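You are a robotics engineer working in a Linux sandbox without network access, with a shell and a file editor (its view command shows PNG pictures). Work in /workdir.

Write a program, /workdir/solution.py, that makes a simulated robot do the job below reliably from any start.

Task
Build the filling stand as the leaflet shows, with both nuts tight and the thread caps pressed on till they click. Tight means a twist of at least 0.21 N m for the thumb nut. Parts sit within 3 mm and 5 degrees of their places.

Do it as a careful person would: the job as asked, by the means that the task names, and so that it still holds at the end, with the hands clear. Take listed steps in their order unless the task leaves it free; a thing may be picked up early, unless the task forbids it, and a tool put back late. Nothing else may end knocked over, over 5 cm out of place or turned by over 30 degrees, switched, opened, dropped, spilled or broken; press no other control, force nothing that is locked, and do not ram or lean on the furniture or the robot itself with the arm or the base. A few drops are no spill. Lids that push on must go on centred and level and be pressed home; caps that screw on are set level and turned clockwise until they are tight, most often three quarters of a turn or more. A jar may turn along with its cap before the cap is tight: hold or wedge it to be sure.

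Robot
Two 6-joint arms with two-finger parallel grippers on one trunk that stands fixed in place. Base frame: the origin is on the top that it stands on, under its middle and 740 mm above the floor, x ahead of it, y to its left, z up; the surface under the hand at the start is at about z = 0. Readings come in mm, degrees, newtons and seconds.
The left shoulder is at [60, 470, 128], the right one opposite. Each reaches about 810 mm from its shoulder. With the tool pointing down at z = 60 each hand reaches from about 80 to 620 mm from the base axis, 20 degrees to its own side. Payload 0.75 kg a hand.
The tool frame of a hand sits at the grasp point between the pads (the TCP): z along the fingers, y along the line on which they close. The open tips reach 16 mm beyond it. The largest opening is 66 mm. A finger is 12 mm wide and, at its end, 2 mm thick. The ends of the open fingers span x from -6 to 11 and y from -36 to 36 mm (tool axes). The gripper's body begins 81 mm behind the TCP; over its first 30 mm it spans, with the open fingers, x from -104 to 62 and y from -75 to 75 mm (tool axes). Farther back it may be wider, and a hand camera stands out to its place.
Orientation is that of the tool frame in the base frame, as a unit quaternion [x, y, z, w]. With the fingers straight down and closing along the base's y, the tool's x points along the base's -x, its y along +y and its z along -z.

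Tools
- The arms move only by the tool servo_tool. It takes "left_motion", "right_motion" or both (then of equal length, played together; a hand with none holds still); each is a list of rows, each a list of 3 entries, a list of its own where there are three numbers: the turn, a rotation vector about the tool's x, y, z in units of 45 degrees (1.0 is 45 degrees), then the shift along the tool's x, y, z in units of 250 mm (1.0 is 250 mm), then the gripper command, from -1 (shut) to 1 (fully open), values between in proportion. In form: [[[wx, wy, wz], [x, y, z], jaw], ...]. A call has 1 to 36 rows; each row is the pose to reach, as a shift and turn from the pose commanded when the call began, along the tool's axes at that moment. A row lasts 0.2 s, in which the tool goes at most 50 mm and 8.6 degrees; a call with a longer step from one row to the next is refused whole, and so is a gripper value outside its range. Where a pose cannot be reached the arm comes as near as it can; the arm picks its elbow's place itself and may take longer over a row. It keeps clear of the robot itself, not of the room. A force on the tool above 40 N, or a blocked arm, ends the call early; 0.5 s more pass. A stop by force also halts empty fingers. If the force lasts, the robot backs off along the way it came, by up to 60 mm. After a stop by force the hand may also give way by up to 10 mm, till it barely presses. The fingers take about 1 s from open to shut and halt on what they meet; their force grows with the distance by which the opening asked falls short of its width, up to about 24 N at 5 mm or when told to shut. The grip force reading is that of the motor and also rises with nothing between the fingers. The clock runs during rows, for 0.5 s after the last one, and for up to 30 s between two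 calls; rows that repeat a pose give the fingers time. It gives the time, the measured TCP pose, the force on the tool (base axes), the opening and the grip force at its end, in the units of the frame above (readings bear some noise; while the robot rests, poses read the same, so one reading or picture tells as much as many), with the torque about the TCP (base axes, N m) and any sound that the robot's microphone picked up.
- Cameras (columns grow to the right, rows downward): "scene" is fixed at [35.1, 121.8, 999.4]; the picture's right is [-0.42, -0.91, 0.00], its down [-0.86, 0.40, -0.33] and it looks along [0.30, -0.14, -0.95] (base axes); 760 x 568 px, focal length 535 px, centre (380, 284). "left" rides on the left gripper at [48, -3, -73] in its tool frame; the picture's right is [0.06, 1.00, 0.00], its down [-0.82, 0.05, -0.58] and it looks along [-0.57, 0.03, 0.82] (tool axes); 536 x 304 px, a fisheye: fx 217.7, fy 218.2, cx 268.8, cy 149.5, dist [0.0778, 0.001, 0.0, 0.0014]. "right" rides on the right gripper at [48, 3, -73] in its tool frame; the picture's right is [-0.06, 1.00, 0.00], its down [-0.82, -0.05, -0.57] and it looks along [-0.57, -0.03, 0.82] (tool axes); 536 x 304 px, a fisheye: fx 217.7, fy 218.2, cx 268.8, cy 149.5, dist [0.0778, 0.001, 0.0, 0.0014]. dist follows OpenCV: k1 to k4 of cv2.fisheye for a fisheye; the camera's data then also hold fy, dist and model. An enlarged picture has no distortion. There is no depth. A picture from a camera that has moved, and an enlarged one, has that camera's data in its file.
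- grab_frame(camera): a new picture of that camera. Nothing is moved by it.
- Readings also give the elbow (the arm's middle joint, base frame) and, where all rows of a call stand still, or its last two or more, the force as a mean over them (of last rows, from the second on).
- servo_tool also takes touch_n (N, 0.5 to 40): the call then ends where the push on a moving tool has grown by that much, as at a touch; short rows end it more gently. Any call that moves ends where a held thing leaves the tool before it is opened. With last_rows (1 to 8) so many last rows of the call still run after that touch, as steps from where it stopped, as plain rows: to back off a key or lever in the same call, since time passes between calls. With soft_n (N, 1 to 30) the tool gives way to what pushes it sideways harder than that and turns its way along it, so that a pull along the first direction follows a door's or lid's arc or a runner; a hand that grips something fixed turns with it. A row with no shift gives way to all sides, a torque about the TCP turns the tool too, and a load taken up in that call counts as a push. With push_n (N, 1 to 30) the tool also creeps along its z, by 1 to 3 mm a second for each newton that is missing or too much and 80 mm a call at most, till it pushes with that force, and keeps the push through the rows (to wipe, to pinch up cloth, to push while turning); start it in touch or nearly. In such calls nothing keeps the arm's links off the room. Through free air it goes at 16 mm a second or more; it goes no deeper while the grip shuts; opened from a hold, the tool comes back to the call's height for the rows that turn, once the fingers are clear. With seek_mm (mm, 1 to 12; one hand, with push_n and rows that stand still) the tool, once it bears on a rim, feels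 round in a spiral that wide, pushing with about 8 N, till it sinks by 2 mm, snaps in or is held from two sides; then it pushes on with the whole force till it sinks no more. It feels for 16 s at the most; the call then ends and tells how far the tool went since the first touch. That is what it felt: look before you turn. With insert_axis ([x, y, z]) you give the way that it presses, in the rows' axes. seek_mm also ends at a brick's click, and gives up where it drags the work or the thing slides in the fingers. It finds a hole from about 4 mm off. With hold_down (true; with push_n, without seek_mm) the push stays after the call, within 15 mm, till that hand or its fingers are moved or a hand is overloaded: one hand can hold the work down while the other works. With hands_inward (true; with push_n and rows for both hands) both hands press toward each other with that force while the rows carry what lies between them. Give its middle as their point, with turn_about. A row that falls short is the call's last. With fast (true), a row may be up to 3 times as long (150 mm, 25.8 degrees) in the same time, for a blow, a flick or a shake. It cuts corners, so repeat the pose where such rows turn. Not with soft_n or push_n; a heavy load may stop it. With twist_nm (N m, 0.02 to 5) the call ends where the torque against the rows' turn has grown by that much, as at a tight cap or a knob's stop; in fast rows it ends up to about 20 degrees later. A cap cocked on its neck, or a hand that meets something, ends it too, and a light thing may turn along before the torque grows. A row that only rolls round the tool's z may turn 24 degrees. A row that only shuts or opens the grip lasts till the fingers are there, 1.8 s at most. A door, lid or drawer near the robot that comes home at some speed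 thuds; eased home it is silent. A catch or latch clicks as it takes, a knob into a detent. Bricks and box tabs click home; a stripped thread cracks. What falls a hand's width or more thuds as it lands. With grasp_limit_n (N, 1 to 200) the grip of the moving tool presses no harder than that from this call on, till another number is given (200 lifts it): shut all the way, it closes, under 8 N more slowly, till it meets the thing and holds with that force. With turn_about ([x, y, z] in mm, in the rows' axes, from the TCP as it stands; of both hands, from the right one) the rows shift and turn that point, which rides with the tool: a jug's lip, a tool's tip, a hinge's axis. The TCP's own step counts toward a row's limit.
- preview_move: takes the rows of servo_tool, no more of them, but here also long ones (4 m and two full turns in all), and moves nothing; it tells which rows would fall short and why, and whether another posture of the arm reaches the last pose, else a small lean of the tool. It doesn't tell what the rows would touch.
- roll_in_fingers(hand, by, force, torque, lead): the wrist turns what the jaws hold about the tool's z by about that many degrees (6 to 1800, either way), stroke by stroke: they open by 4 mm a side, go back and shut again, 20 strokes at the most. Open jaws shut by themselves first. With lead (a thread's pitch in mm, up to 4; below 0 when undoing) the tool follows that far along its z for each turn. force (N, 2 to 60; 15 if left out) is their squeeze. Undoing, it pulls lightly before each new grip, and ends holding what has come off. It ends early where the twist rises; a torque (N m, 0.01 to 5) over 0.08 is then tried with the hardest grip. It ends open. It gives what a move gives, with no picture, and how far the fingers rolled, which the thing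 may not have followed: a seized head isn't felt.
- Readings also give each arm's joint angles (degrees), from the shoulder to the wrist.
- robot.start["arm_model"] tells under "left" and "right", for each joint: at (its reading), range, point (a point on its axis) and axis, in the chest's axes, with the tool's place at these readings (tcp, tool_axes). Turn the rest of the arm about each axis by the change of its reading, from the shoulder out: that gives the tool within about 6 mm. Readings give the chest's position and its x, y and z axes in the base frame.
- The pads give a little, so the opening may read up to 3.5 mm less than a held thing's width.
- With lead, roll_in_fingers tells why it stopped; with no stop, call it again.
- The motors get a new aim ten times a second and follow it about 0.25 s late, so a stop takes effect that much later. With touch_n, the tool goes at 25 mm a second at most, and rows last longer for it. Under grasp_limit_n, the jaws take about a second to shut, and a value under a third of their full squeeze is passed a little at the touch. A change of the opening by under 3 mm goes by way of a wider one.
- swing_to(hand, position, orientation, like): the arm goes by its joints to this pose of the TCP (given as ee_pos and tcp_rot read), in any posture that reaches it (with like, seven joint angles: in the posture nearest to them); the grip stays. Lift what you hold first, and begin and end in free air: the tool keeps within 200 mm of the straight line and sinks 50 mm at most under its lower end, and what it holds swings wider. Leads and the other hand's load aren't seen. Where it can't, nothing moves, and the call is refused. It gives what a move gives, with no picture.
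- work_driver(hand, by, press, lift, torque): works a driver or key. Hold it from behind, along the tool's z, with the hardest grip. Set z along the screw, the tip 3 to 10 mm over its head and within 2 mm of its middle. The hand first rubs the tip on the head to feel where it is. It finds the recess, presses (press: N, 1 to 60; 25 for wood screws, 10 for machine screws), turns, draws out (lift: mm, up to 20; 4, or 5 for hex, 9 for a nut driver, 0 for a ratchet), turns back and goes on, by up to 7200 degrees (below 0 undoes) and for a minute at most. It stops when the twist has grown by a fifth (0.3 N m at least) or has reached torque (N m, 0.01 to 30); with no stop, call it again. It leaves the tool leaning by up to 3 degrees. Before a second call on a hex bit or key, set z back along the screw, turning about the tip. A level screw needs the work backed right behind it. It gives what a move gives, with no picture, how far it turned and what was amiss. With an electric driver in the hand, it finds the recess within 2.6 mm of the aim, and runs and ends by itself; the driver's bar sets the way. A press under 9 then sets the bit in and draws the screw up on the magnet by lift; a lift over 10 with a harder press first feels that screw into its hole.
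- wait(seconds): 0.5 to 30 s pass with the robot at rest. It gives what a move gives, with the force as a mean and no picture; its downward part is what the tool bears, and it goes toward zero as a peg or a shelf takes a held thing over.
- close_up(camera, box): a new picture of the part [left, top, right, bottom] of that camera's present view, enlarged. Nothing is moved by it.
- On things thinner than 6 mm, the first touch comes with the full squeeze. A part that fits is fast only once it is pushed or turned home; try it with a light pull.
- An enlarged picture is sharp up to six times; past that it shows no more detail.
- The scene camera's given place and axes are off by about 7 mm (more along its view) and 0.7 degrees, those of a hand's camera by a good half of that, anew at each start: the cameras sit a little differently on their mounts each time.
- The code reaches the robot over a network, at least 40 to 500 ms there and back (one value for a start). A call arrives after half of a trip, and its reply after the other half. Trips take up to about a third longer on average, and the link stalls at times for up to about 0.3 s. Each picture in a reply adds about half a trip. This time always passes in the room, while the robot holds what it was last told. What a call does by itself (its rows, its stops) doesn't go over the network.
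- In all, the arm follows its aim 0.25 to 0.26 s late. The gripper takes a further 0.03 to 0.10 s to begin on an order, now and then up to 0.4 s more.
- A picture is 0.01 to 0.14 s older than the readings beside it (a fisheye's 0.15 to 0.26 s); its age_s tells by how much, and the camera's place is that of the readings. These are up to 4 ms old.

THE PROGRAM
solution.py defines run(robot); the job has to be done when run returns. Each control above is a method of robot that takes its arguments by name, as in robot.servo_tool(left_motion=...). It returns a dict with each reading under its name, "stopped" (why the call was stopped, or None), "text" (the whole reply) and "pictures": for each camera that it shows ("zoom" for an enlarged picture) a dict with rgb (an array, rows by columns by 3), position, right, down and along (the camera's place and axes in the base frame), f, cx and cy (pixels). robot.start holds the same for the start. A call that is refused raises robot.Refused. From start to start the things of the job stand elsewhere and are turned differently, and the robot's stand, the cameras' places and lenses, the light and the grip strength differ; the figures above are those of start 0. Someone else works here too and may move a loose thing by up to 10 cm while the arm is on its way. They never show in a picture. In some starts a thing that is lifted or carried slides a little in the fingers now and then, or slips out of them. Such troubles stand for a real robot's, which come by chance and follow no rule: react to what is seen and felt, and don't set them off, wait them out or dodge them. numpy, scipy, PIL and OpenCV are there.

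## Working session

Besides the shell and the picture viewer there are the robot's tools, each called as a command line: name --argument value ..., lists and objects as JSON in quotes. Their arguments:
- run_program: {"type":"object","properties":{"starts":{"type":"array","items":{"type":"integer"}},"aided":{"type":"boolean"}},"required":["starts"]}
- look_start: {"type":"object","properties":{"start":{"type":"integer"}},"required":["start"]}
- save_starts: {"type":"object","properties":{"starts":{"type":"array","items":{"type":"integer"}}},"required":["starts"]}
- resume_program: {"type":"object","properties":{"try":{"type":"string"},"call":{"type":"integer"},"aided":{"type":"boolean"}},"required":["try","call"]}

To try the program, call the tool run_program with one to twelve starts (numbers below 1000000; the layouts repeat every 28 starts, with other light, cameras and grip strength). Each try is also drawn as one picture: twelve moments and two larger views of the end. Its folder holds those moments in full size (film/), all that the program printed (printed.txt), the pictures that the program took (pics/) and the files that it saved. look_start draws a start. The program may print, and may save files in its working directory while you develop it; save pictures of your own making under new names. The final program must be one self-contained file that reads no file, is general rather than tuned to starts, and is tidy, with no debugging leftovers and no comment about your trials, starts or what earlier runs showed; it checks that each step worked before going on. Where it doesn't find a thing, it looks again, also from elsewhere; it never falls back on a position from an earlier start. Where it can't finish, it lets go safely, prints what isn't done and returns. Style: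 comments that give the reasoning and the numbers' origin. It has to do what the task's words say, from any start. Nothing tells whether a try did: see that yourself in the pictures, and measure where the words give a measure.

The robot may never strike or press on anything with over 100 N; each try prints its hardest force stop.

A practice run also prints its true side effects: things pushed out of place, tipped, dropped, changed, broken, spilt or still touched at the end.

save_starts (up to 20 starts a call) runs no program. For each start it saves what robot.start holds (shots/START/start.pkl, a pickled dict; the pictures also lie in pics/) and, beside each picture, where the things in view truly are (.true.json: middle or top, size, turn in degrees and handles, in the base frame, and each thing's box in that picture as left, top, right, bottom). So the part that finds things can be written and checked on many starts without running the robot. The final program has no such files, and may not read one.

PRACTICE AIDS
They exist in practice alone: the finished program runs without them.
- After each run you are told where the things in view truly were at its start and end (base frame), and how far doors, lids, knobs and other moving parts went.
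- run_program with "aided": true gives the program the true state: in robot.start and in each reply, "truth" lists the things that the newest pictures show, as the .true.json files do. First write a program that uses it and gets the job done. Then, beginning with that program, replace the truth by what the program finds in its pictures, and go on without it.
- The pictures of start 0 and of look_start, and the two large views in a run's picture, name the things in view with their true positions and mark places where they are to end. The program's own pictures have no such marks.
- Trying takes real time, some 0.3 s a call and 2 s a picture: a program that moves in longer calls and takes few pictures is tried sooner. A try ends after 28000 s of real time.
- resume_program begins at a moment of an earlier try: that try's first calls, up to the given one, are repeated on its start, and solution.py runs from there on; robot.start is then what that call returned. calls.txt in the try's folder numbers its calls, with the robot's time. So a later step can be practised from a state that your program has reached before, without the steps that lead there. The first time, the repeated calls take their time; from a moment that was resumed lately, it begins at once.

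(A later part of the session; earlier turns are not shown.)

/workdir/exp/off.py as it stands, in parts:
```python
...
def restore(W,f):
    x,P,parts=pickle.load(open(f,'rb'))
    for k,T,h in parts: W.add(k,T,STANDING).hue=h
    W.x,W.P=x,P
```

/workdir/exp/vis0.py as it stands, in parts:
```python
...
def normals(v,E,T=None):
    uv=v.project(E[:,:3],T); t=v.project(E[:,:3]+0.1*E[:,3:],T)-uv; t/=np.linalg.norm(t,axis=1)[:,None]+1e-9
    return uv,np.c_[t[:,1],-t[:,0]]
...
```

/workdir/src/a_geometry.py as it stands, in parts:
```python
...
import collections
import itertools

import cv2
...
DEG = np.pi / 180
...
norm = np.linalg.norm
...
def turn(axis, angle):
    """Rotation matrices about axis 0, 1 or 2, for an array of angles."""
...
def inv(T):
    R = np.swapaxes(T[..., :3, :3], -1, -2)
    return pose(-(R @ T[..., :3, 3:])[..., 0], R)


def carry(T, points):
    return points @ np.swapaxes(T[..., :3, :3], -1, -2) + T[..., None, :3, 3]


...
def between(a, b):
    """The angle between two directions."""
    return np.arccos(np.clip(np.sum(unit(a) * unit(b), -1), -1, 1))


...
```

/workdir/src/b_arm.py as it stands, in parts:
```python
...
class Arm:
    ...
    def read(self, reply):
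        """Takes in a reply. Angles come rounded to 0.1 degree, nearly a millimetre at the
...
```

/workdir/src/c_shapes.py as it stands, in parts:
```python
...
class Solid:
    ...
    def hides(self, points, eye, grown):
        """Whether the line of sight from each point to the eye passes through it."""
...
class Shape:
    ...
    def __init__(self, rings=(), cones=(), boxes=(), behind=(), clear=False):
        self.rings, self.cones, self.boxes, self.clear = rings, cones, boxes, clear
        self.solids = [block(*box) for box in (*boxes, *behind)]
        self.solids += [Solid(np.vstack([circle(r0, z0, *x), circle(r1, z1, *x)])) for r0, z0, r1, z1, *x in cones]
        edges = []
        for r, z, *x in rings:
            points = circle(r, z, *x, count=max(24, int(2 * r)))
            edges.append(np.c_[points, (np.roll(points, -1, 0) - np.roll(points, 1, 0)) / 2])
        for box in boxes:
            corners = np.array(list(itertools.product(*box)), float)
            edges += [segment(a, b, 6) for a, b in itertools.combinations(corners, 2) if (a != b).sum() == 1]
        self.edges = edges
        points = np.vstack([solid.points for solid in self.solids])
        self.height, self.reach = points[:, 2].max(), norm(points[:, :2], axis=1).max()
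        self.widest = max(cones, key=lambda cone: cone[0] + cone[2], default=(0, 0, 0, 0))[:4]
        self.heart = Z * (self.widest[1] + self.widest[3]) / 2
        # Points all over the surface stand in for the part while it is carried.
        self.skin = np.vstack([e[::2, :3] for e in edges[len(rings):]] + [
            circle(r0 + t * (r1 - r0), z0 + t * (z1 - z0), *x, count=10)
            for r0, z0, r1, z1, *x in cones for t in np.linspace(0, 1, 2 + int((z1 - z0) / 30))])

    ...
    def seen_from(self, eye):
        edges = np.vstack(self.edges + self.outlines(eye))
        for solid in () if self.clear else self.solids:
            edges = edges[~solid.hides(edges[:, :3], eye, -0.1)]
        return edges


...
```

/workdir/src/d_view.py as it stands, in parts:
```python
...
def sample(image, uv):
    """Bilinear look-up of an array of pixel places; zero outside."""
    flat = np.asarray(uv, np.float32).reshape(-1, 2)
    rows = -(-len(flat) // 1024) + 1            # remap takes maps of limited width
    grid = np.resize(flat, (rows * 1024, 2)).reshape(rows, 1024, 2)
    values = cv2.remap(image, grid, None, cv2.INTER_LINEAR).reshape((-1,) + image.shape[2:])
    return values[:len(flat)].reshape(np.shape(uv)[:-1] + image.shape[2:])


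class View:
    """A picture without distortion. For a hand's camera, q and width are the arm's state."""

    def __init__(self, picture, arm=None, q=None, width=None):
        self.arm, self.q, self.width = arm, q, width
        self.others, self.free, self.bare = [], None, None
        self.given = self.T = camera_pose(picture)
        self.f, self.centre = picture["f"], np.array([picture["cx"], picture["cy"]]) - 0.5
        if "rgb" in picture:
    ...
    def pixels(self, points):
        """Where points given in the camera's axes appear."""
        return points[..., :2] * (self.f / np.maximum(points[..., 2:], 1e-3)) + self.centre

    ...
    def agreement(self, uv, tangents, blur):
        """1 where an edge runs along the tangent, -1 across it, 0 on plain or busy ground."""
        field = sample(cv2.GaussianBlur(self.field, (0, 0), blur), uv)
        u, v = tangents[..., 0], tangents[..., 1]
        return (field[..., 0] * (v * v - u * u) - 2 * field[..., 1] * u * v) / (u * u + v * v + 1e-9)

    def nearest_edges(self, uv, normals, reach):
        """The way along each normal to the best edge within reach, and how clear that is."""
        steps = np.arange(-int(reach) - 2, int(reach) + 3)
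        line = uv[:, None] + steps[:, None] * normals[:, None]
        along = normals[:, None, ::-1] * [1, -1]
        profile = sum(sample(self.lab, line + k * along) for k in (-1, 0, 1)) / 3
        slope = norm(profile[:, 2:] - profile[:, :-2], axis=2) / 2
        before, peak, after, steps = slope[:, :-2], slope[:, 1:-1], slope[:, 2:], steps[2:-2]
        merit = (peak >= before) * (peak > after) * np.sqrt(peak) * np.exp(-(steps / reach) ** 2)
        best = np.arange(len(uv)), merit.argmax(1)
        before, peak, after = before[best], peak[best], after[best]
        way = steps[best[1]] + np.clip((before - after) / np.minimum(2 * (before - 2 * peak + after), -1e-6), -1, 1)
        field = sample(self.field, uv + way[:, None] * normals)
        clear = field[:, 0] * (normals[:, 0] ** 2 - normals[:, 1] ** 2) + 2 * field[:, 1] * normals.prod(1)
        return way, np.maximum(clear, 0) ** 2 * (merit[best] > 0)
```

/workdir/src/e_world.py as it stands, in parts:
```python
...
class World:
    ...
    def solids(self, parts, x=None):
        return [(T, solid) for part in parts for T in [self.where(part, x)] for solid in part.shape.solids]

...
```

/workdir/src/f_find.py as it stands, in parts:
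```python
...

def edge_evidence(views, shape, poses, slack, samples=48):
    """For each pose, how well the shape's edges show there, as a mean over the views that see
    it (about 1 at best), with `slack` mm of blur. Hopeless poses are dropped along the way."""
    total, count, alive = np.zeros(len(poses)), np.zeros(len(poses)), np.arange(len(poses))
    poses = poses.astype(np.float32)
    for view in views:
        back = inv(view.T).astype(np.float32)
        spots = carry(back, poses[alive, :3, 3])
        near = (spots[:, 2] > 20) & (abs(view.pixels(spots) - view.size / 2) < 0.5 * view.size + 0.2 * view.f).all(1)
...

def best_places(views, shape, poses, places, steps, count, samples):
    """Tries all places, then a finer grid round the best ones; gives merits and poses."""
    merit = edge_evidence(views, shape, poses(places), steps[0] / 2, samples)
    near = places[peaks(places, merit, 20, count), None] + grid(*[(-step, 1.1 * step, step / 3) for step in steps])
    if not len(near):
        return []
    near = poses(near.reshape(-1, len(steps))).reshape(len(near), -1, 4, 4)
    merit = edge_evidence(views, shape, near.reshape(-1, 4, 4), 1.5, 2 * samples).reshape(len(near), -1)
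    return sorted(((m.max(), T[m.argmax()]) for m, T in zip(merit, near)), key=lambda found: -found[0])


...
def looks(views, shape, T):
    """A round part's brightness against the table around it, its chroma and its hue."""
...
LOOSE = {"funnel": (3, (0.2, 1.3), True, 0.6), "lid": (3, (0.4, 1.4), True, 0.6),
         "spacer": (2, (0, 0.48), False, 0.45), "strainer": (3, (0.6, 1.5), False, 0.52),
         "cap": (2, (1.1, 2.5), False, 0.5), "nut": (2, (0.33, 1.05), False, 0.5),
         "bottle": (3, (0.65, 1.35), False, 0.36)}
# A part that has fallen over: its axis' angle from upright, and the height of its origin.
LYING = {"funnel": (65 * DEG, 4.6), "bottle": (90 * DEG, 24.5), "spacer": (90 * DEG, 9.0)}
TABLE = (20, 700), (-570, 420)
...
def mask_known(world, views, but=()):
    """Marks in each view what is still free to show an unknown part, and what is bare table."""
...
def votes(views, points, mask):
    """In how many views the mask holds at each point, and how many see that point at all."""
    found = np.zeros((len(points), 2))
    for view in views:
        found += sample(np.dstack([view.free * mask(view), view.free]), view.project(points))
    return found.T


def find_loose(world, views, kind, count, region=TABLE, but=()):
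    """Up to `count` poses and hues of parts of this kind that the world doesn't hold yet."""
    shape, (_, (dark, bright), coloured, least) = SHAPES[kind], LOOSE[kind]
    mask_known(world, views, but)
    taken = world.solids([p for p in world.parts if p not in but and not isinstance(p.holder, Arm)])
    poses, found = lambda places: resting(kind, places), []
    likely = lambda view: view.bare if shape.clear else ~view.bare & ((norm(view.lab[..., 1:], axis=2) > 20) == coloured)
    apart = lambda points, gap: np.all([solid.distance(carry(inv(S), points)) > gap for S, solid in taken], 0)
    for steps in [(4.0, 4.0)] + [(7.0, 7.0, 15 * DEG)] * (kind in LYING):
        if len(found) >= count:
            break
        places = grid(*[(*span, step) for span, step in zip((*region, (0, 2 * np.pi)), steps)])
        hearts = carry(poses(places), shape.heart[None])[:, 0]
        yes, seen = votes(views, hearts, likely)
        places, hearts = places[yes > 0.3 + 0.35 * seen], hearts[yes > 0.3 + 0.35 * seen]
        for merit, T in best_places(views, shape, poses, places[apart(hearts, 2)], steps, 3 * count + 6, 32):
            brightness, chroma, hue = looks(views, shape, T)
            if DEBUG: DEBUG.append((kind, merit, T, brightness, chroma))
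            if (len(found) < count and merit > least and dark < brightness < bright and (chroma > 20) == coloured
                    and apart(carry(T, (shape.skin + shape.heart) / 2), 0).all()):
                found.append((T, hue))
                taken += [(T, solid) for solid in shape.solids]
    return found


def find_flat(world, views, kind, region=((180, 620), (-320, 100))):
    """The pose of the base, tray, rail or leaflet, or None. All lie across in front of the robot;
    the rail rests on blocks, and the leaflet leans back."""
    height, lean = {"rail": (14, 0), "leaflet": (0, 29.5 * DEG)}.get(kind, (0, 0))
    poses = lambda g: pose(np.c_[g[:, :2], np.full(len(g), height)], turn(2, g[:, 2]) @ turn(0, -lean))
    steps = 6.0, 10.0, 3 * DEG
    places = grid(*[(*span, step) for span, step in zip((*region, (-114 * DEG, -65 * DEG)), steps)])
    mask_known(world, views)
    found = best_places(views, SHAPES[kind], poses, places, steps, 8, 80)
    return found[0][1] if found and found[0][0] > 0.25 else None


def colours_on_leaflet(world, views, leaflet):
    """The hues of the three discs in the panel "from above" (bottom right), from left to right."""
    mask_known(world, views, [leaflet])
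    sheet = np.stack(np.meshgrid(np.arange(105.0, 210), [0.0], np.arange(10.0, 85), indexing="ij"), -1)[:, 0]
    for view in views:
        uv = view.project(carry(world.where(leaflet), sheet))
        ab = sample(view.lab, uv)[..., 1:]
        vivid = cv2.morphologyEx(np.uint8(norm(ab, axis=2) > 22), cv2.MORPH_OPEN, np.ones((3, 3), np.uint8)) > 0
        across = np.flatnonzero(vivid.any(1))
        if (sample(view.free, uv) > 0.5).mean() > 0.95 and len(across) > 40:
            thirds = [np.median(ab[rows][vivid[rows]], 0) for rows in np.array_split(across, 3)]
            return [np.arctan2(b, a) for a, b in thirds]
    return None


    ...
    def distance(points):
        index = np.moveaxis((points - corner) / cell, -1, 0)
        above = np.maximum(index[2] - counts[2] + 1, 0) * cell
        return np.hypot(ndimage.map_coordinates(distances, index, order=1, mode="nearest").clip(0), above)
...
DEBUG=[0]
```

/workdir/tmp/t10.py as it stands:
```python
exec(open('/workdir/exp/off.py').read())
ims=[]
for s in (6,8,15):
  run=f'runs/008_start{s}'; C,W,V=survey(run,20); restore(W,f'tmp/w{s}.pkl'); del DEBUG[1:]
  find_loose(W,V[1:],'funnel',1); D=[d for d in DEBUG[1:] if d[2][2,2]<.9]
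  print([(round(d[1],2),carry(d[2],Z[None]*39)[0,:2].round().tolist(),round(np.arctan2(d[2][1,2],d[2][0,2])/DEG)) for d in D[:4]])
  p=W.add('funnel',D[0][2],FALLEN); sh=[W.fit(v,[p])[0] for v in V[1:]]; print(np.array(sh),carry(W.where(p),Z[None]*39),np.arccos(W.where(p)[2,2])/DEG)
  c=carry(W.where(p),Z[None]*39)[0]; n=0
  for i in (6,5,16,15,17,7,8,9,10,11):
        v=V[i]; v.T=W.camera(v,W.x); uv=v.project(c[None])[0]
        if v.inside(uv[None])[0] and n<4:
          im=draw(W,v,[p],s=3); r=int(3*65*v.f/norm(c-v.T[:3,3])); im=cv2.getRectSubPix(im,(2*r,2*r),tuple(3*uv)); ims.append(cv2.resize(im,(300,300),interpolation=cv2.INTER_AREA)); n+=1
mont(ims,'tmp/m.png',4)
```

View /workdir/tmp/m.png

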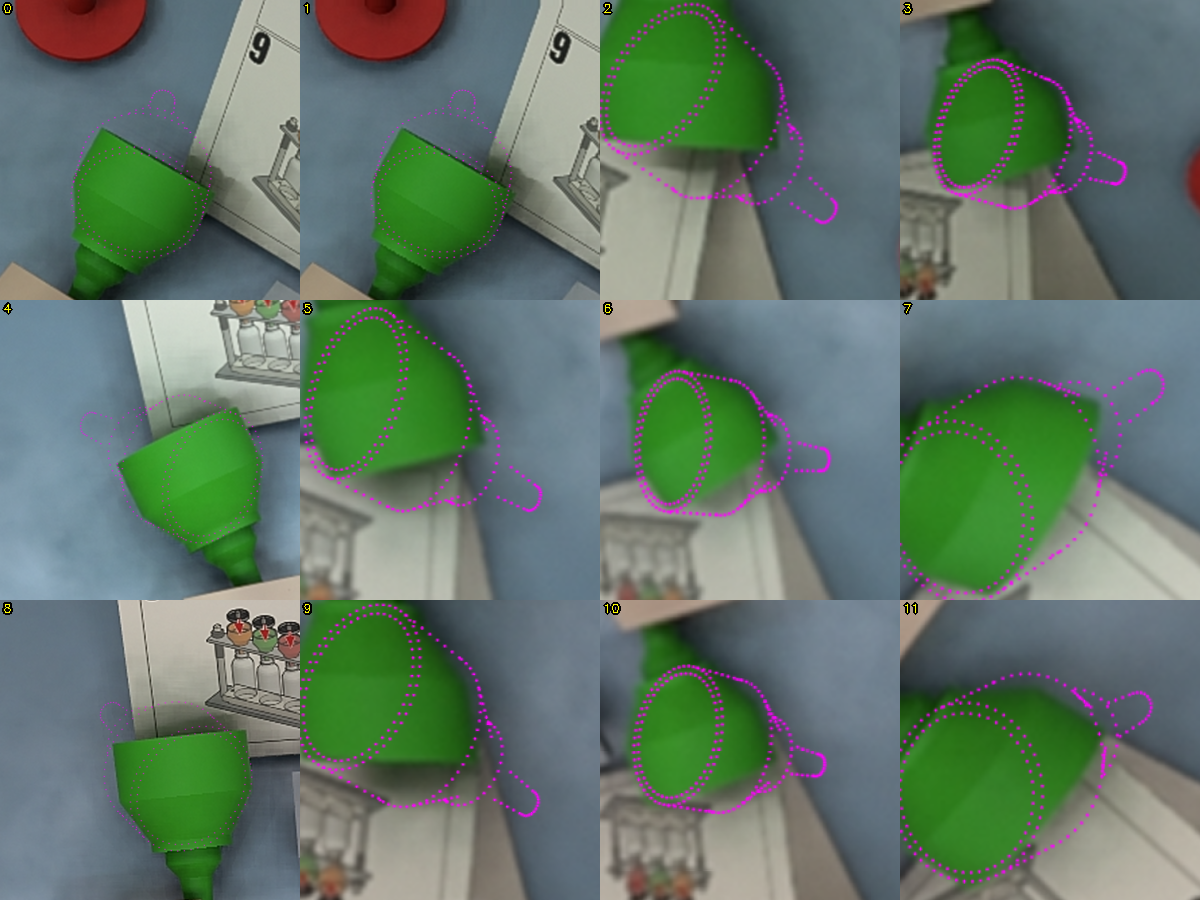

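```bash
cd /workdir; python3 - <<'E'
def sub(f,a,b):
    s=open(f).read(); assert a in s,(f,a); open(f,'w').write(s.replace(a,b,1))
f='src/f_find.py'
s=open(f).read(); a=s.index('def edge_evidence'); b=s.index('def best_places')
s=s[:a]+'''@functools.cache
def template(shape, azimuth, elevation, samples):
    """Some of the edges that show from a direction, which is given in steps of 20 degrees."""
    edges = shape.seen_from(shape.heart + turn(2, azimuth * 20 * DEG) @ turn(1, -elevation * 20 * DEG) @ X * 600)
    return edges[np.linspace(0, len(edges) - 1, min(samples, len(edges))).astype(int)].astype(np.float32)


def edge_evidence(views, shape, poses, slack, samples):
    """For each pose, how well the shape's edges show there, as a mean over the views that see
    it (about 1 at best), with `slack` mm of blur. Hopeless poses are dropped along the way."""
    total, count, alive = np.zeros(len(poses)), np.zeros(len(poses)), np.arange(len(poses))
    poses = poses.astype(np.float32)
    for view in views:
        back = inv(view.T).astype(np.float32)
        spots = carry(back, poses[alive, :3, 3])
        near = (spots[:, 2] > 20) & (abs(view.pixels(spots) - view.size / 2) < 0.5 * view.size + 0.2 * view.f).all(1)
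        if not near.any():
            continue
        which, T = alive[near], back @ poses[alive[near]]
        eyes = -np.einsum("nij,ni->nj", T[:, :3, :3], T[:, :3, 3]) - shape.heart
        angles = np.c_[np.arctan2(eyes[:, 1], eyes[:, 0]), np.pi / 2 - between(eyes, Z)]
        if not shape.boxes:                     # a round part is turned to face the camera
            T[:, :3, :3], angles[:, 0] = T[:, :3, :3] @ turn(2, angles[:, 0]), 0
        sides = np.round(angles / (20 * DEG)).astype(int) @ [100, 1]
        blur, free = max(0.8, slack * view.f / np.median(T[:, 2, 3])), view.free[..., None]
        field = np.dstack([cv2.GaussianBlur(view.field * free, (0, 0), blur) * free * np.float32(np.hypot(1, 0.8 * blur)), free])
        for side in np.unique(sides):
            edges, alike = template(shape, round(side / 100), side - 100 * round(side / 100), samples), np.flatnonzero(sides == side)
            for some in np.array_split(alike, 1 + len(alike) // 1500):
                ahead = [T[some, k, :3] @ edges[:, 3:].T for k in range(3)]
                x, y, z = (T[some, k, :3] @ edges[:, :3].T + T[some, k, 3:] for k in range(3))
                x, y = x / z.clip(1), y / z.clip(1)
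                u, v = ahead[0] - x * ahead[2], ahead[1] - y * ahead[2]
                found = sample(field, np.dstack([x, y]) * np.float32(view.f) + np.float32(view.centre))
                total[which[some]] += along_edges(found, u, v).mean(1)
                count[which[some]] += found[..., 2].mean(1)
        alive = alive[(count[alive] < 1.5) | (total[alive] > (0.22 - 0.2 / count[alive].clip(1)) * count[alive])]
    return total / (count + 0.7)


'''+s[b:]
open(f,'w').write(s)
sub(f,'''        hearts = carry(poses(places), shape.heart[None])[:, 0]
        yes, seen = votes(views, hearts, likely)
        places, hearts = places[yes > 0.3 + 0.35 * seen], hearts[yes > 0.3 + 0.35 * seen]
        for merit, T in best_places(views, shape, poses, places[apart(hearts, 2)], steps, 3 * count + 6, 32):
''','''        for point in shape.spine:
            points = carry(poses(places), point[None])[:, 0]
            yes, seen = votes(views, points, likely)
            keep = np.flatnonzero(yes > 0.3 + 0.35 * seen)
            places = places[keep[apart(points[keep], 2)]]
        for merit, T in best_places(views, shape, poses, places, steps, 3 * count + 6, 32):
''')
sub('src/c_shapes.py','''        self.heart = Z * (self.widest[1] + self.widest[3]) / 2
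''','''        self.heart = Z * (self.widest[1] + self.widest[3]) / 2
        self.spine = [Z * (z0 + z1) / 2 for r0, z0, r1, z1, *_ in cones if min(r0, r1) > 0.55 * self.widest[0]][::2]
''')
sub('src/a_geometry.py',"import itertools\n","import functools\nimport itertools\n")
f='src/d_view.py'
sub(f,'''        field = sample(cv2.GaussianBlur(self.field, (0, 0), blur), uv)
        u, v = tangents[..., 0], tangents[..., 1]
        return (field[..., 0] * (v * v - u * u) - 2 * field[..., 1] * u * v) / (u * u + v * v + 1e-9)
''','''        return along_edges(sample(cv2.GaussianBlur(self.field, (0, 0), blur), uv), tangents[..., 0], tangents[..., 1])
''')
sub(f,'''        """1 where an edge runs along the tangent, -1 across it, 0 on plain or busy ground."""
''','')
sub(f,'''class View:''','''def along_edges(field, u, v):
    """From an edge field: 1 where an edge runs along (u, v), -1 across, 0 on plain or busy ground."""
    return (field[..., 0] * (v * v - u * u) - 2 * field[..., 1] * u * v) / (u * u + v * v + 1e-9)


class View:''')
sub(f,'''        field = sample(self.field, uv + way[:, None] * normals)
        clear = field[:, 0] * (normals[:, 0] ** 2 - normals[:, 1] ** 2) + 2 * field[:, 1] * normals.prod(1)
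''','''        clear = along_edges(sample(self.field, uv + way[:, None] * normals), normals[:, 1], -normals[:, 0])
''')
sub(f,'''    flat = np.asarray(uv, np.float32).reshape(-1, 2)
    rows = -(-len(flat) // 1024) + 1            # remap takes maps of limited width
    grid = np.resize(flat, (rows * 1024, 2)).reshape(rows, 1024, 2)
    values = cv2.remap(image, grid, None, cv2.INTER_LINEAR).reshape((-1,) + image.shape[2:])
    return values[:len(flat)].reshape(np.shape(uv)[:-1] + image.shape[2:])
''','''    count = uv.size // 2
    places = np.zeros((count // 512 + 1, 512, 2), np.float32)       # remap takes maps of limited size
    places.reshape(-1, 2)[:count] = uv.reshape(-1, 2)
    values = cv2.remap(image, places, None, cv2.INTER_LINEAR).reshape((-1,) + image.shape[2:])
    return values[:count].reshape(uv.shape[:-1] + image.shape[2:])
''')
E
export OMP_NUM_THREADS=1 OPENBLAS_NUM_THREADS=1
(python3 tmp/t9.py 0 1 2 3 4 6 > tmp/o1.txt 2>&1 &  python3 tmp/t9.py 7 8 11 12 15 18 > tmp/o2.txt 2>&1; wait); cat tmp/o1.txt tmp/o2.txt
```

```text
0 fun 123,120,104|54 b36-55  lid 114,108,105|00 b60-83  spa 92,92|00 b25-31  str 94,93,82|58 b86-123  cap 94,94|00 b138-139  nut 81,69|00 b56-88  bot 66,60,56|32 b86-93   t12 5 []
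1 fun 124,116,113|28 b30-52  lid 114,107,101|00 b66-92  spa 101,101|00 b27-32  str 100,88,83|50 b81-118  cap 99,84|00 b132-135  nut 89,86|36 b73-80  bot 67,65,65|25 b95-97   t11 5 [('bottle', 0.42)]
2 fun 118,117,110|61 b31-51  lid 121,108,91|00 b59-91  spa 104,100|00 b34-34  str 97,96,89|53 b104-115  cap 90,89|00 b135-136  nut 85,85|29 b62-82  bot 67,65,61|30 b93-93   t12 6 []
3 fun 115,110,106|28 b28-45  lid 115,107,101|57 b64-95  spa 104,89|00 b26-34  str 87,77,75|62 b90-126  cap 104,103|00 b137-138  nut 94,89|36 b60-64  bot 71,70,64|33 b92-96   t13 6 [('bottle', 0.5)]
4 fun 120,115,113|26 b30-49  lid 112,105,100|44 b67-88  spa 95,86|00 b23-32  str 96,95,83|60 b104-122  cap 98,91|00 b138-144  nut 88,84|42 b62-83  bot 70,69,61|31 b91-95   t11 4 []
6 fun! 115,106|55 b32-48  lid 110,98,97|27 b66-91  spa 86,76|00 b21-27  str 95,84,65|47 b88-116  cap 88,75|00 b131-136  nut 89,80|32 b55-56  bot 57,52,45|29 b93-118   t14 6 [('bottle', 0.42), ('bottle', 0.45)]
7 fun 121,113,99|38 b30-41  lid 112,104,102|00 b61-86  spa 96,94|00 b28-36  str 104,90,86|60 b95-122  cap 103,85|00 b142-143  nut 86,83|00 b59-61  bot 68,61,59|40 b88-90   t14 8 []
8 fun 120,115,~68|61 b29-104  lid 105,102,98|00 b65-90  spa 106,91|00 b27-33  str 99,94,93|52 b86-115  cap 101,94|00 b138-138  nut 90,88|30 b60-62  bot 71,65,63|41 b92-96   t14 5 [('funnel', 0.3)]
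11 fun 114,112,103|00 b28-53  lid 118,114,106|00 b63-90  spa 93,89|00 b23-26  str 101,99,65|61 b104-120  cap 104,97|36 b132-137  nut 93,80|00 b59-60  bot 67,63,48|31 b91-99   t12 5 [('bottle', 0.47)]
12 fun 114,111,100|54 b26-42  lid 117,110,103|00 b60-91  spa 93,88|00 b20-28  str 98,90,88|55 b93-135  cap 89,72|00 b138-141  nut 81,66|38 b59-60  bot 61,59,53|34 b91-96   t11 6 [('bottle', 0.49), ('bottle', 0.5)]
15 fun 124,113,~63|60 b29-108  lid 115,114,104|00 b64-88  spa 99,91|00 b29-35  str 98,96,87|52 b114-116  cap 101,101|00 b135-147  nut 86,83|30 b60-63  bot 64,60,~47|34 b92-97   t24 6 [('funnel', 0.26), ('bottle', 0.47), ('bottle', 0.48)]
18 fun 122,106,93|41 b37-53  lid 113,110,99|56 b66-92  spa 92,87|32 b26-33  str 103,99,90|44 b74-99  cap 94,92|23 b129-130  nut 89,84|32 b53-58  bot 66,64,60|23 b93-99   t12 5 []
```

```bash
cd /workdir; export OMP_NUM_THREADS=1 OPENBLAS_NUM_THREADS=1; sed -i 's/self.widest\[0\]\]\[::2\]/self.widest[0]]/' src/c_shapes.py; rm -f tmp/m.png; python3 - <<'E'
s=open('tmp/t10.py').read().replace("restore(W,f'tmp/w{s}.pkl');","restore(W,f'tmp/w{s}.pkl'); W.parts=[p for p in W.parts if not(p.kind=='funnel' and p.T[2,2]<.9)];")
open('tmp/t10.py','w').write(s)
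E
python3 tmp/t10.py
```

```text
[(np.float64(0.53), [550.0, 55.0], -165), (np.float64(0.49), [547.0, 39.0], 155), (np.float64(0.4), [503.0, 48.0], 0), (np.float64(0.39), [538.0, 74.0], -130)]
[ nan  nan  nan  nan 0.27 0.26 0.35 0.22 0.31  nan  nan 0.23  nan  nan 0.23 0.21 0.24 0.37  nan] [[549.78  55.58  21.49]] 63.806854817950956
[(np.float64(0.68), [552.0, 116.0], 180), (np.float64(0.61), [543.0, 130.0], -135), (np.float64(0.53), [545.0, 102.0], 150), (np.float64(0.47), [505.0, 109.0], 15)]
[ nan  nan  nan  nan 0.4  0.32 0.31 0.5  0.27  nan  nan  nan  nan  nan 0.3  0.25 0.32 0.52 0.25] [[553.03 118.23  20.72]] 64.50061244727505
[(np.float64(0.62), [543.0, 97.0], -145), (np.float64(0.59), [547.0, 79.0], 165), (np.float64(0.51), [531.0, 104.0], -125), (np.float64(0.47), [503.0, 83.0], 0)]
[ nan  nan  nan  nan 0.37 0.23 0.48 0.28 0.35  nan  nan  nan  nan  nan 0.21 0.22 0.2  0.29  nan] [[542.23  98.74  21.55]] 62.039413855668215
```

View /workdir/tmp/m.png

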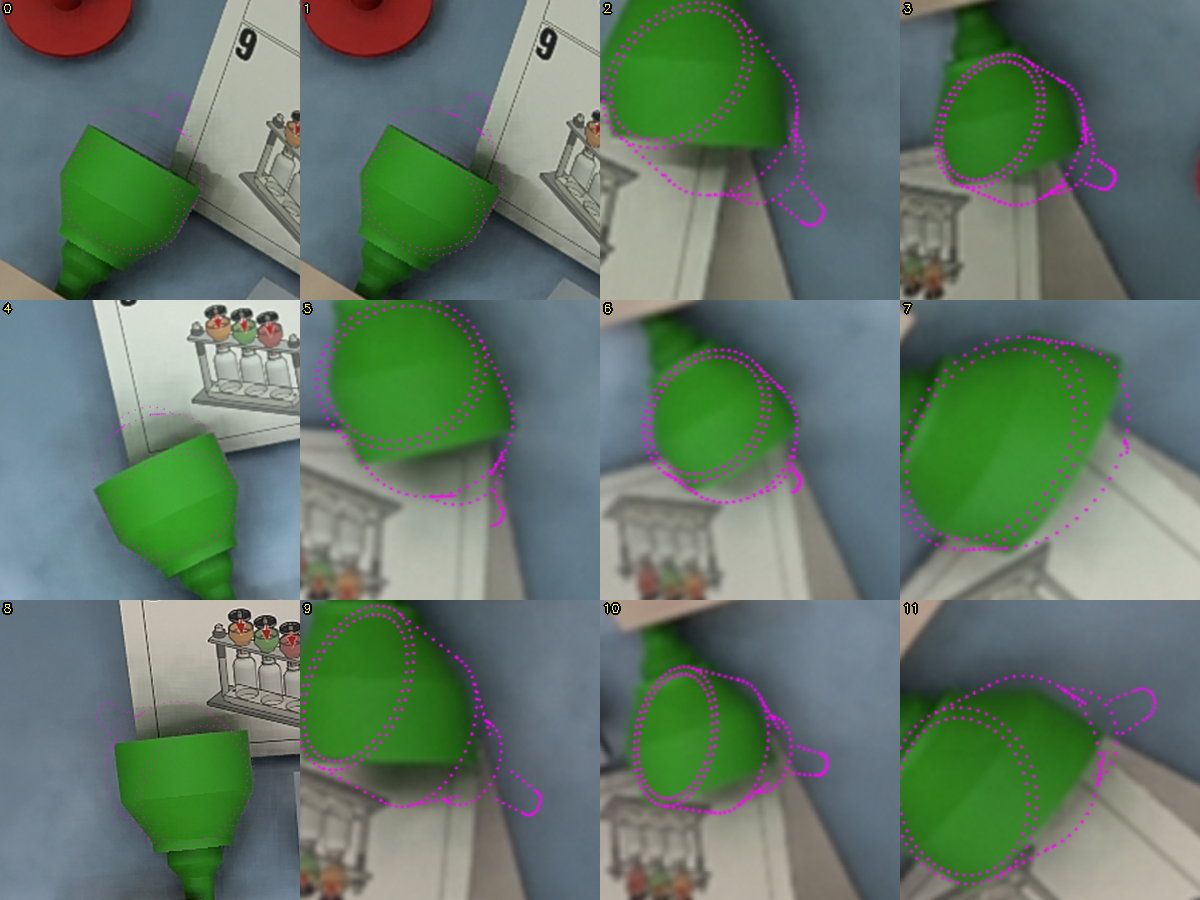

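```bash
cd /workdir; python3 - <<'E'
f='src/f_find.py'
s=open(f).read(); a=s.index('def find_loose'); b=s.index('def find_flat')
s=s[:a]+'''def find_loose(world, views, kind, count, region=TABLE, but=(), wrong=()):
    """Up to `count` poses and hues of parts of this kind that the world doesn't hold yet.
    `but` names parts whose place is in doubt, `wrong` poses that have proved false."""
    shape, (_, (dark, bright), coloured, least) = SHAPES[kind], LOOSE[kind]
    mask_known(world, views, but)
    known = world.solids([p for p in world.parts if p not in but and not isinstance(p.holder, Arm)])
    apart = lambda points, solids: np.all([solid.distance(carry(inv(S), points)) > 1 for S, solid in solids], 0)
    likely = lambda view: view.bare if shape.clear else ~view.bare & ((norm(view.lab[..., 1:], axis=2) > VIVID) == coloured)
    poses, candidates = functools.partial(resting, kind), []
    # One that lies shows fewer edges. It is looked for only where too few plainly stand.
    for steps, worth in [((4.0, 4.0), 1.0)] + [((7.0, 7.0, 15 * DEG), 1.8 if coloured else 1.1)] * (kind in LYING):
        places = grid(*[(*span, step) for span, step in zip((*region, (0, 2 * np.pi)), steps)])
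        for point in shape.spine:
            points = carry(poses(places), point[None])[:, 0]
            yes, seen = votes(views, points, likely)
            keep = np.flatnonzero(yes > (0.8 if coloured else 0.4) * seen + 0.1)
            places = places[keep[apart(points[keep], known)]]
        for merit, T in best_places(views, shape, poses, places, steps, 3 * count + 6, 32):
            brightness, chroma, hue = looks(views, shape, T)
            if DEBUG: DEBUG.append((kind, merit, T, brightness, chroma))
            if (merit * worth > least and dark < brightness < bright and (chroma > VIVID) == coloured
                    and all(norm(T[:3] - W[:3]) > 10 for W in wrong)):
                candidates.append((merit * worth, T, hue))
        found, taken = [], list(known)
        for merit, T, hue in sorted(candidates, key=lambda candidate: -candidate[0]):
            if len(found) < count and apart(carry(T, (shape.skin + shape.heart) / 2), taken).all():
                found.append((merit, T, hue))
                taken += [(T, solid) for solid in shape.solids]
        if len(found) == count and found[-1][0] > 1.3 * least:
            break
    return [(T, hue) for _, T, hue in found]


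'''+s[b:]
s=s.replace('''# A part that has fallen over''','''VIVID = 20                  # chroma: the table shows up to 12, the coloured parts 28 and more
# A part that has fallen over''').replace("axis=2) > 22)","axis=2) > VIVID)")
open(f,'w').write(s)
E
export OMP_NUM_THREADS=1 OPENBLAS_NUM_THREADS=1
(python3 tmp/t9.py 0 1 2 3 4 6 > tmp/o1.txt 2>&1 &  python3 tmp/t9.py 7 8 11 12 15 18 > tmp/o2.txt 2>&1; wait); cat tmp/o1.txt tmp/o2.txt | sed 's/lid.*bot /bot /'
```

```text
0 fun 124,115,106|54 b35-55  bot 67,61,53|32 b86-93   t12 4 []
1 fun 120,118,114|00 b29-52  bot 65,65,65|25 b95-97   t13 6 [('bottle', 0.4)]
2 fun 119,118,112|61 b31-51  bot 67,66,62|30 b93-93   t13 6 [('bottle', 0.48)]
3 fun 116,109,109|27 b28-45  bot 71,70,64|33 b92-96   t14 5 [('bottle', 0.5)]
4 fun 119,114,110|00 b30-49  bot 70,69,~34|35 b91-111   t24 6 [('bottle', 0.13)]
6 fun 116,107,~53|49 b32-107  lid 110,99,98|00 b66-91  spa 86,76|00 b21-27  str 95,83,64|47 b88-116  cap 88,75|00 b131-136  nut 90,82|32 b55-56  bot! 57,52|30 b93-94   t31 5 [('funnel', 0.3), ('bottle', 0.45), ('bottle', 0.29)]
7 fun 123,102,101|28 b29-41  lid 112,104,102|00 b61-86  spa 96,94|00 b28-36  str 104,90,86|60 b95-122  cap 104,86|00 b142-143  nut 87,83|28 b59-61  bot! 68,59|39 b88-90   t26 6 []
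8 fun 121,117,~67|59 b29-102  bot 71,65,63|29 b92-96   t15 5 [('funnel', 0.28)]
11 fun 114,110,105|14 b30-53  bot 68,64,~37|39 b91-107   t26 5 [('bottle', 0.11)]
12 fun 113,~57,~53|76 b31-60  bot 62,60,~38|32 b91-102   t25 5 [('funnel', 0.24), ('funnel', 0.2), ('bottle', 0.5), ('bottle', 0.27)]
15 fun 124,113,~63|59 b29-108  bot 65,61,~35|37 b92-101   t29 5 [('funnel', 0.26), ('bottle', 0.47), ('bottle', 0.32)]
18 fun 120,105,92|41 b37-53  lid 115,112,99|17 b66-92  spa 92,87|32 b26-33  str 104,100,91|45 b74-99  cap 94,92|00 b129-130  nut 89,84|32 b53-58  bot! 65,55|36 b93-95   t25 4 []
```

```bash
cd /workdir; python3 - <<'E'
def sub(f,a,b):
    s=open(f).read(); assert a in s,(f,a); open(f,'w').write(s.replace(a,b,1))
f='src/f_find.py'
sub(f,'''def template(shape, azimuth, elevation, samples):
    """Some of the edges that show from a direction, which is given in steps of 20 degrees."""
    edges = shape.seen_from(shape.heart + turn(2, azimuth * 20 * DEG) @ turn(1, -elevation * 20 * DEG) @ X * 600)
''','''def template(shape, azimuth, elevation, samples, lying):
    """Some of the edges that show from a direction, which is given in steps of 20 degrees.
    Seen from the side, a part shows little but its silhouette."""
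    eye = shape.heart + turn(2, azimuth * 20 * DEG) @ turn(1, -elevation * 20 * DEG) @ X * 600
    edges = shape.seen_from(eye)
    for solid in shape.solids if lying else ():
        edges = edges[~solid.hides(2 * edges[:, :3] - eye, eye, -0.8)]
''')
sub(f,'''            edges, alike = template(shape, round(side / 100), side - 100 * round(side / 100), samples), np.flatnonzero(sides == side)
''','''            alike = np.flatnonzero(sides == side)
            edges = template(shape, *angles[alike[0]], samples, poses[0, 2, 2] < 0.7)
''')
sub(f,'''        sides = np.round(angles / (20 * DEG)).astype(int) @ [100, 1]
''','''        angles = np.round(angles / (20 * DEG))
        sides = angles @ [100, 1]
''')
sub(f,'''        for point in shape.spine:
            points = carry(poses(places), point[None])[:, 0]
            yes, seen = votes(views, points, likely)
            keep = np.flatnonzero(yes > (0.8 if coloured else 0.4) * seen + 0.1)
            places = places[keep[apart(points[keep], known)]]
        for merit, T in best_places(views, shape, poses, places, steps, 3 * count + 6, 32):
''','''        hearts = carry(poses(places), shape.heart[None])[:, 0]
        yes, seen = votes(views, hearts, likely)
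        keep = np.flatnonzero(yes > 0.3 + 0.35 * seen)
        for merit, T in best_places(views, shape, poses, places[keep[apart(hearts[keep], known)]], steps, 3 * count + 6, 32):
''')
sub(f,"1.8 if coloured else 1.1","0.95")
sub(f,"    # One that lies shows fewer edges. It is looked for only where too few plainly stand.\n","    # One that lies is looked for only where too few plainly stand.\n")
s=open('src/c_shapes.py').read(); import re
open('src/c_shapes.py','w').write(re.sub(r'        self.spine = .*\n','',s))
E
export OMP_NUM_THREADS=1 OPENBLAS_NUM_THREADS=1
(python3 tmp/t9.py 0 1 2 3 4 6 > tmp/o1.txt 2>&1 &  python3 tmp/t9.py 7 8 11 12 15 18 > tmp/o2.txt 2>&1; wait); cat tmp/o1.txt tmp/o2.txt | sed 's/lid.*bot/bot/'
```

```text
0 fun 122,119,103|54 b36-55  bot 66,60,56|32 b86-93   t11 6 []
1 fun 123,115,113|24 b30-52  bottle', 0.42)]
2 fun 118,117,108|60 b31-51  bot 67,65,61|30 b93-93   t13 5 []
3 fun 115,109,105|28 b28-45  bottle', 0.5)]
4 fun 117,113,111|24 b30-49  bot 70,69,61|31 b91-95   t11 6 []
6 fun! 114,106|56 b32-48  bottle', 0.45)]
7 fun 119,112,98|37 b30-41  bot 68,61,59|40 b88-90   t11 6 []
8 fun 119,114,~71|68 b29-103  bot 71,65,63|41 b92-96   t14 6 [('funnel', 0.34)]
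11 fun 113,112,103|00 b28-53  bottle', 0.47)]
12 fun 113,111,99|53 b26-42  bottle', 0.5)]
15 fun 123,112,~68|63 b29-92  bottle', 0.47)]
18 fun 120,105,92|41 b37-53  bot 66,64,60|23 b93-99   t13 5 []
```

```bash
cd /workdir; export OMP_NUM_THREADS=1 OPENBLAS_NUM_THREADS=1; rm -f tmp/m.png; python3 - <<'E'
s=open('tmp/t10.py').read().replace("p=W.add('funnel',D[0][2],FALLEN);","D=[d for d in D if d[2][0,2]>.7]; print(np.array([edge_evidence([v],SHAPES['funnel'],D[0][2][None],1.5,64)[0] for v in V[1:]])); p=W.add('funnel',D[0][2],FALLEN);")
open('tmp/t10.py','w').write(s)
E
python3 tmp/t10.py
```

```text
[(np.float64(0.52), [545.0, 55.0], -165), (np.float64(0.5), [503.0, 48.0], 0), (np.float64(0.48), [545.0, 44.0], 165), (np.float64(0.46), [440.0, 368.0], -115)]
[0.   0.   0.   0.   0.4  0.4  0.23 0.21 0.27 0.   0.   0.31 0.   0.   0.3  0.33 0.37 0.28 0.  ]
[ nan  nan  nan  nan 0.8  0.79 0.53 0.71 0.57  nan  nan 0.59  nan  nan 0.59 0.72 0.63 0.58  nan] [[503.85  49.82  19.35]] 64.90580628445305
[(np.float64(0.7), [550.0, 118.0], -170), (np.float64(0.56), [545.0, 109.0], 160), (np.float64(0.55), [529.0, 132.0], -110), (np.float64(0.54), [505.0, 109.0], 15)]
[0.   0.   0.   0.   0.18 0.41 0.37 0.12 0.32 0.   0.   0.   0.   0.   0.27 0.39 0.38 0.27 0.23]
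[ nan  nan  nan  nan 0.53 0.66 0.61 1.   0.67  nan  nan  nan  nan  nan 0.62 0.7  0.67 0.52 0.57] [[508.4  109.04  14.76]] 68.75025001719926
[(np.float64(0.67), [414.0, 300.0], -150), (np.float64(0.62), [547.0, 86.0], 180), (np.float64(0.6), [538.0, 102.0], -135), (np.float64(0.59), [503.0, 83.0], 5)]
[0.   0.   0.   0.   0.28 0.39 0.43 0.32 0.43 0.   0.   0.06 0.   0.   0.26 0.37 0.36 0.36 0.  ]
[ nan  nan  nan  nan 0.64 0.7  0.45 0.58 0.6   nan  nan 0.7   nan  nan 0.6  0.75 0.66 0.59  nan] [[504.45  83.22  18.41]] 64.53232601951956
```

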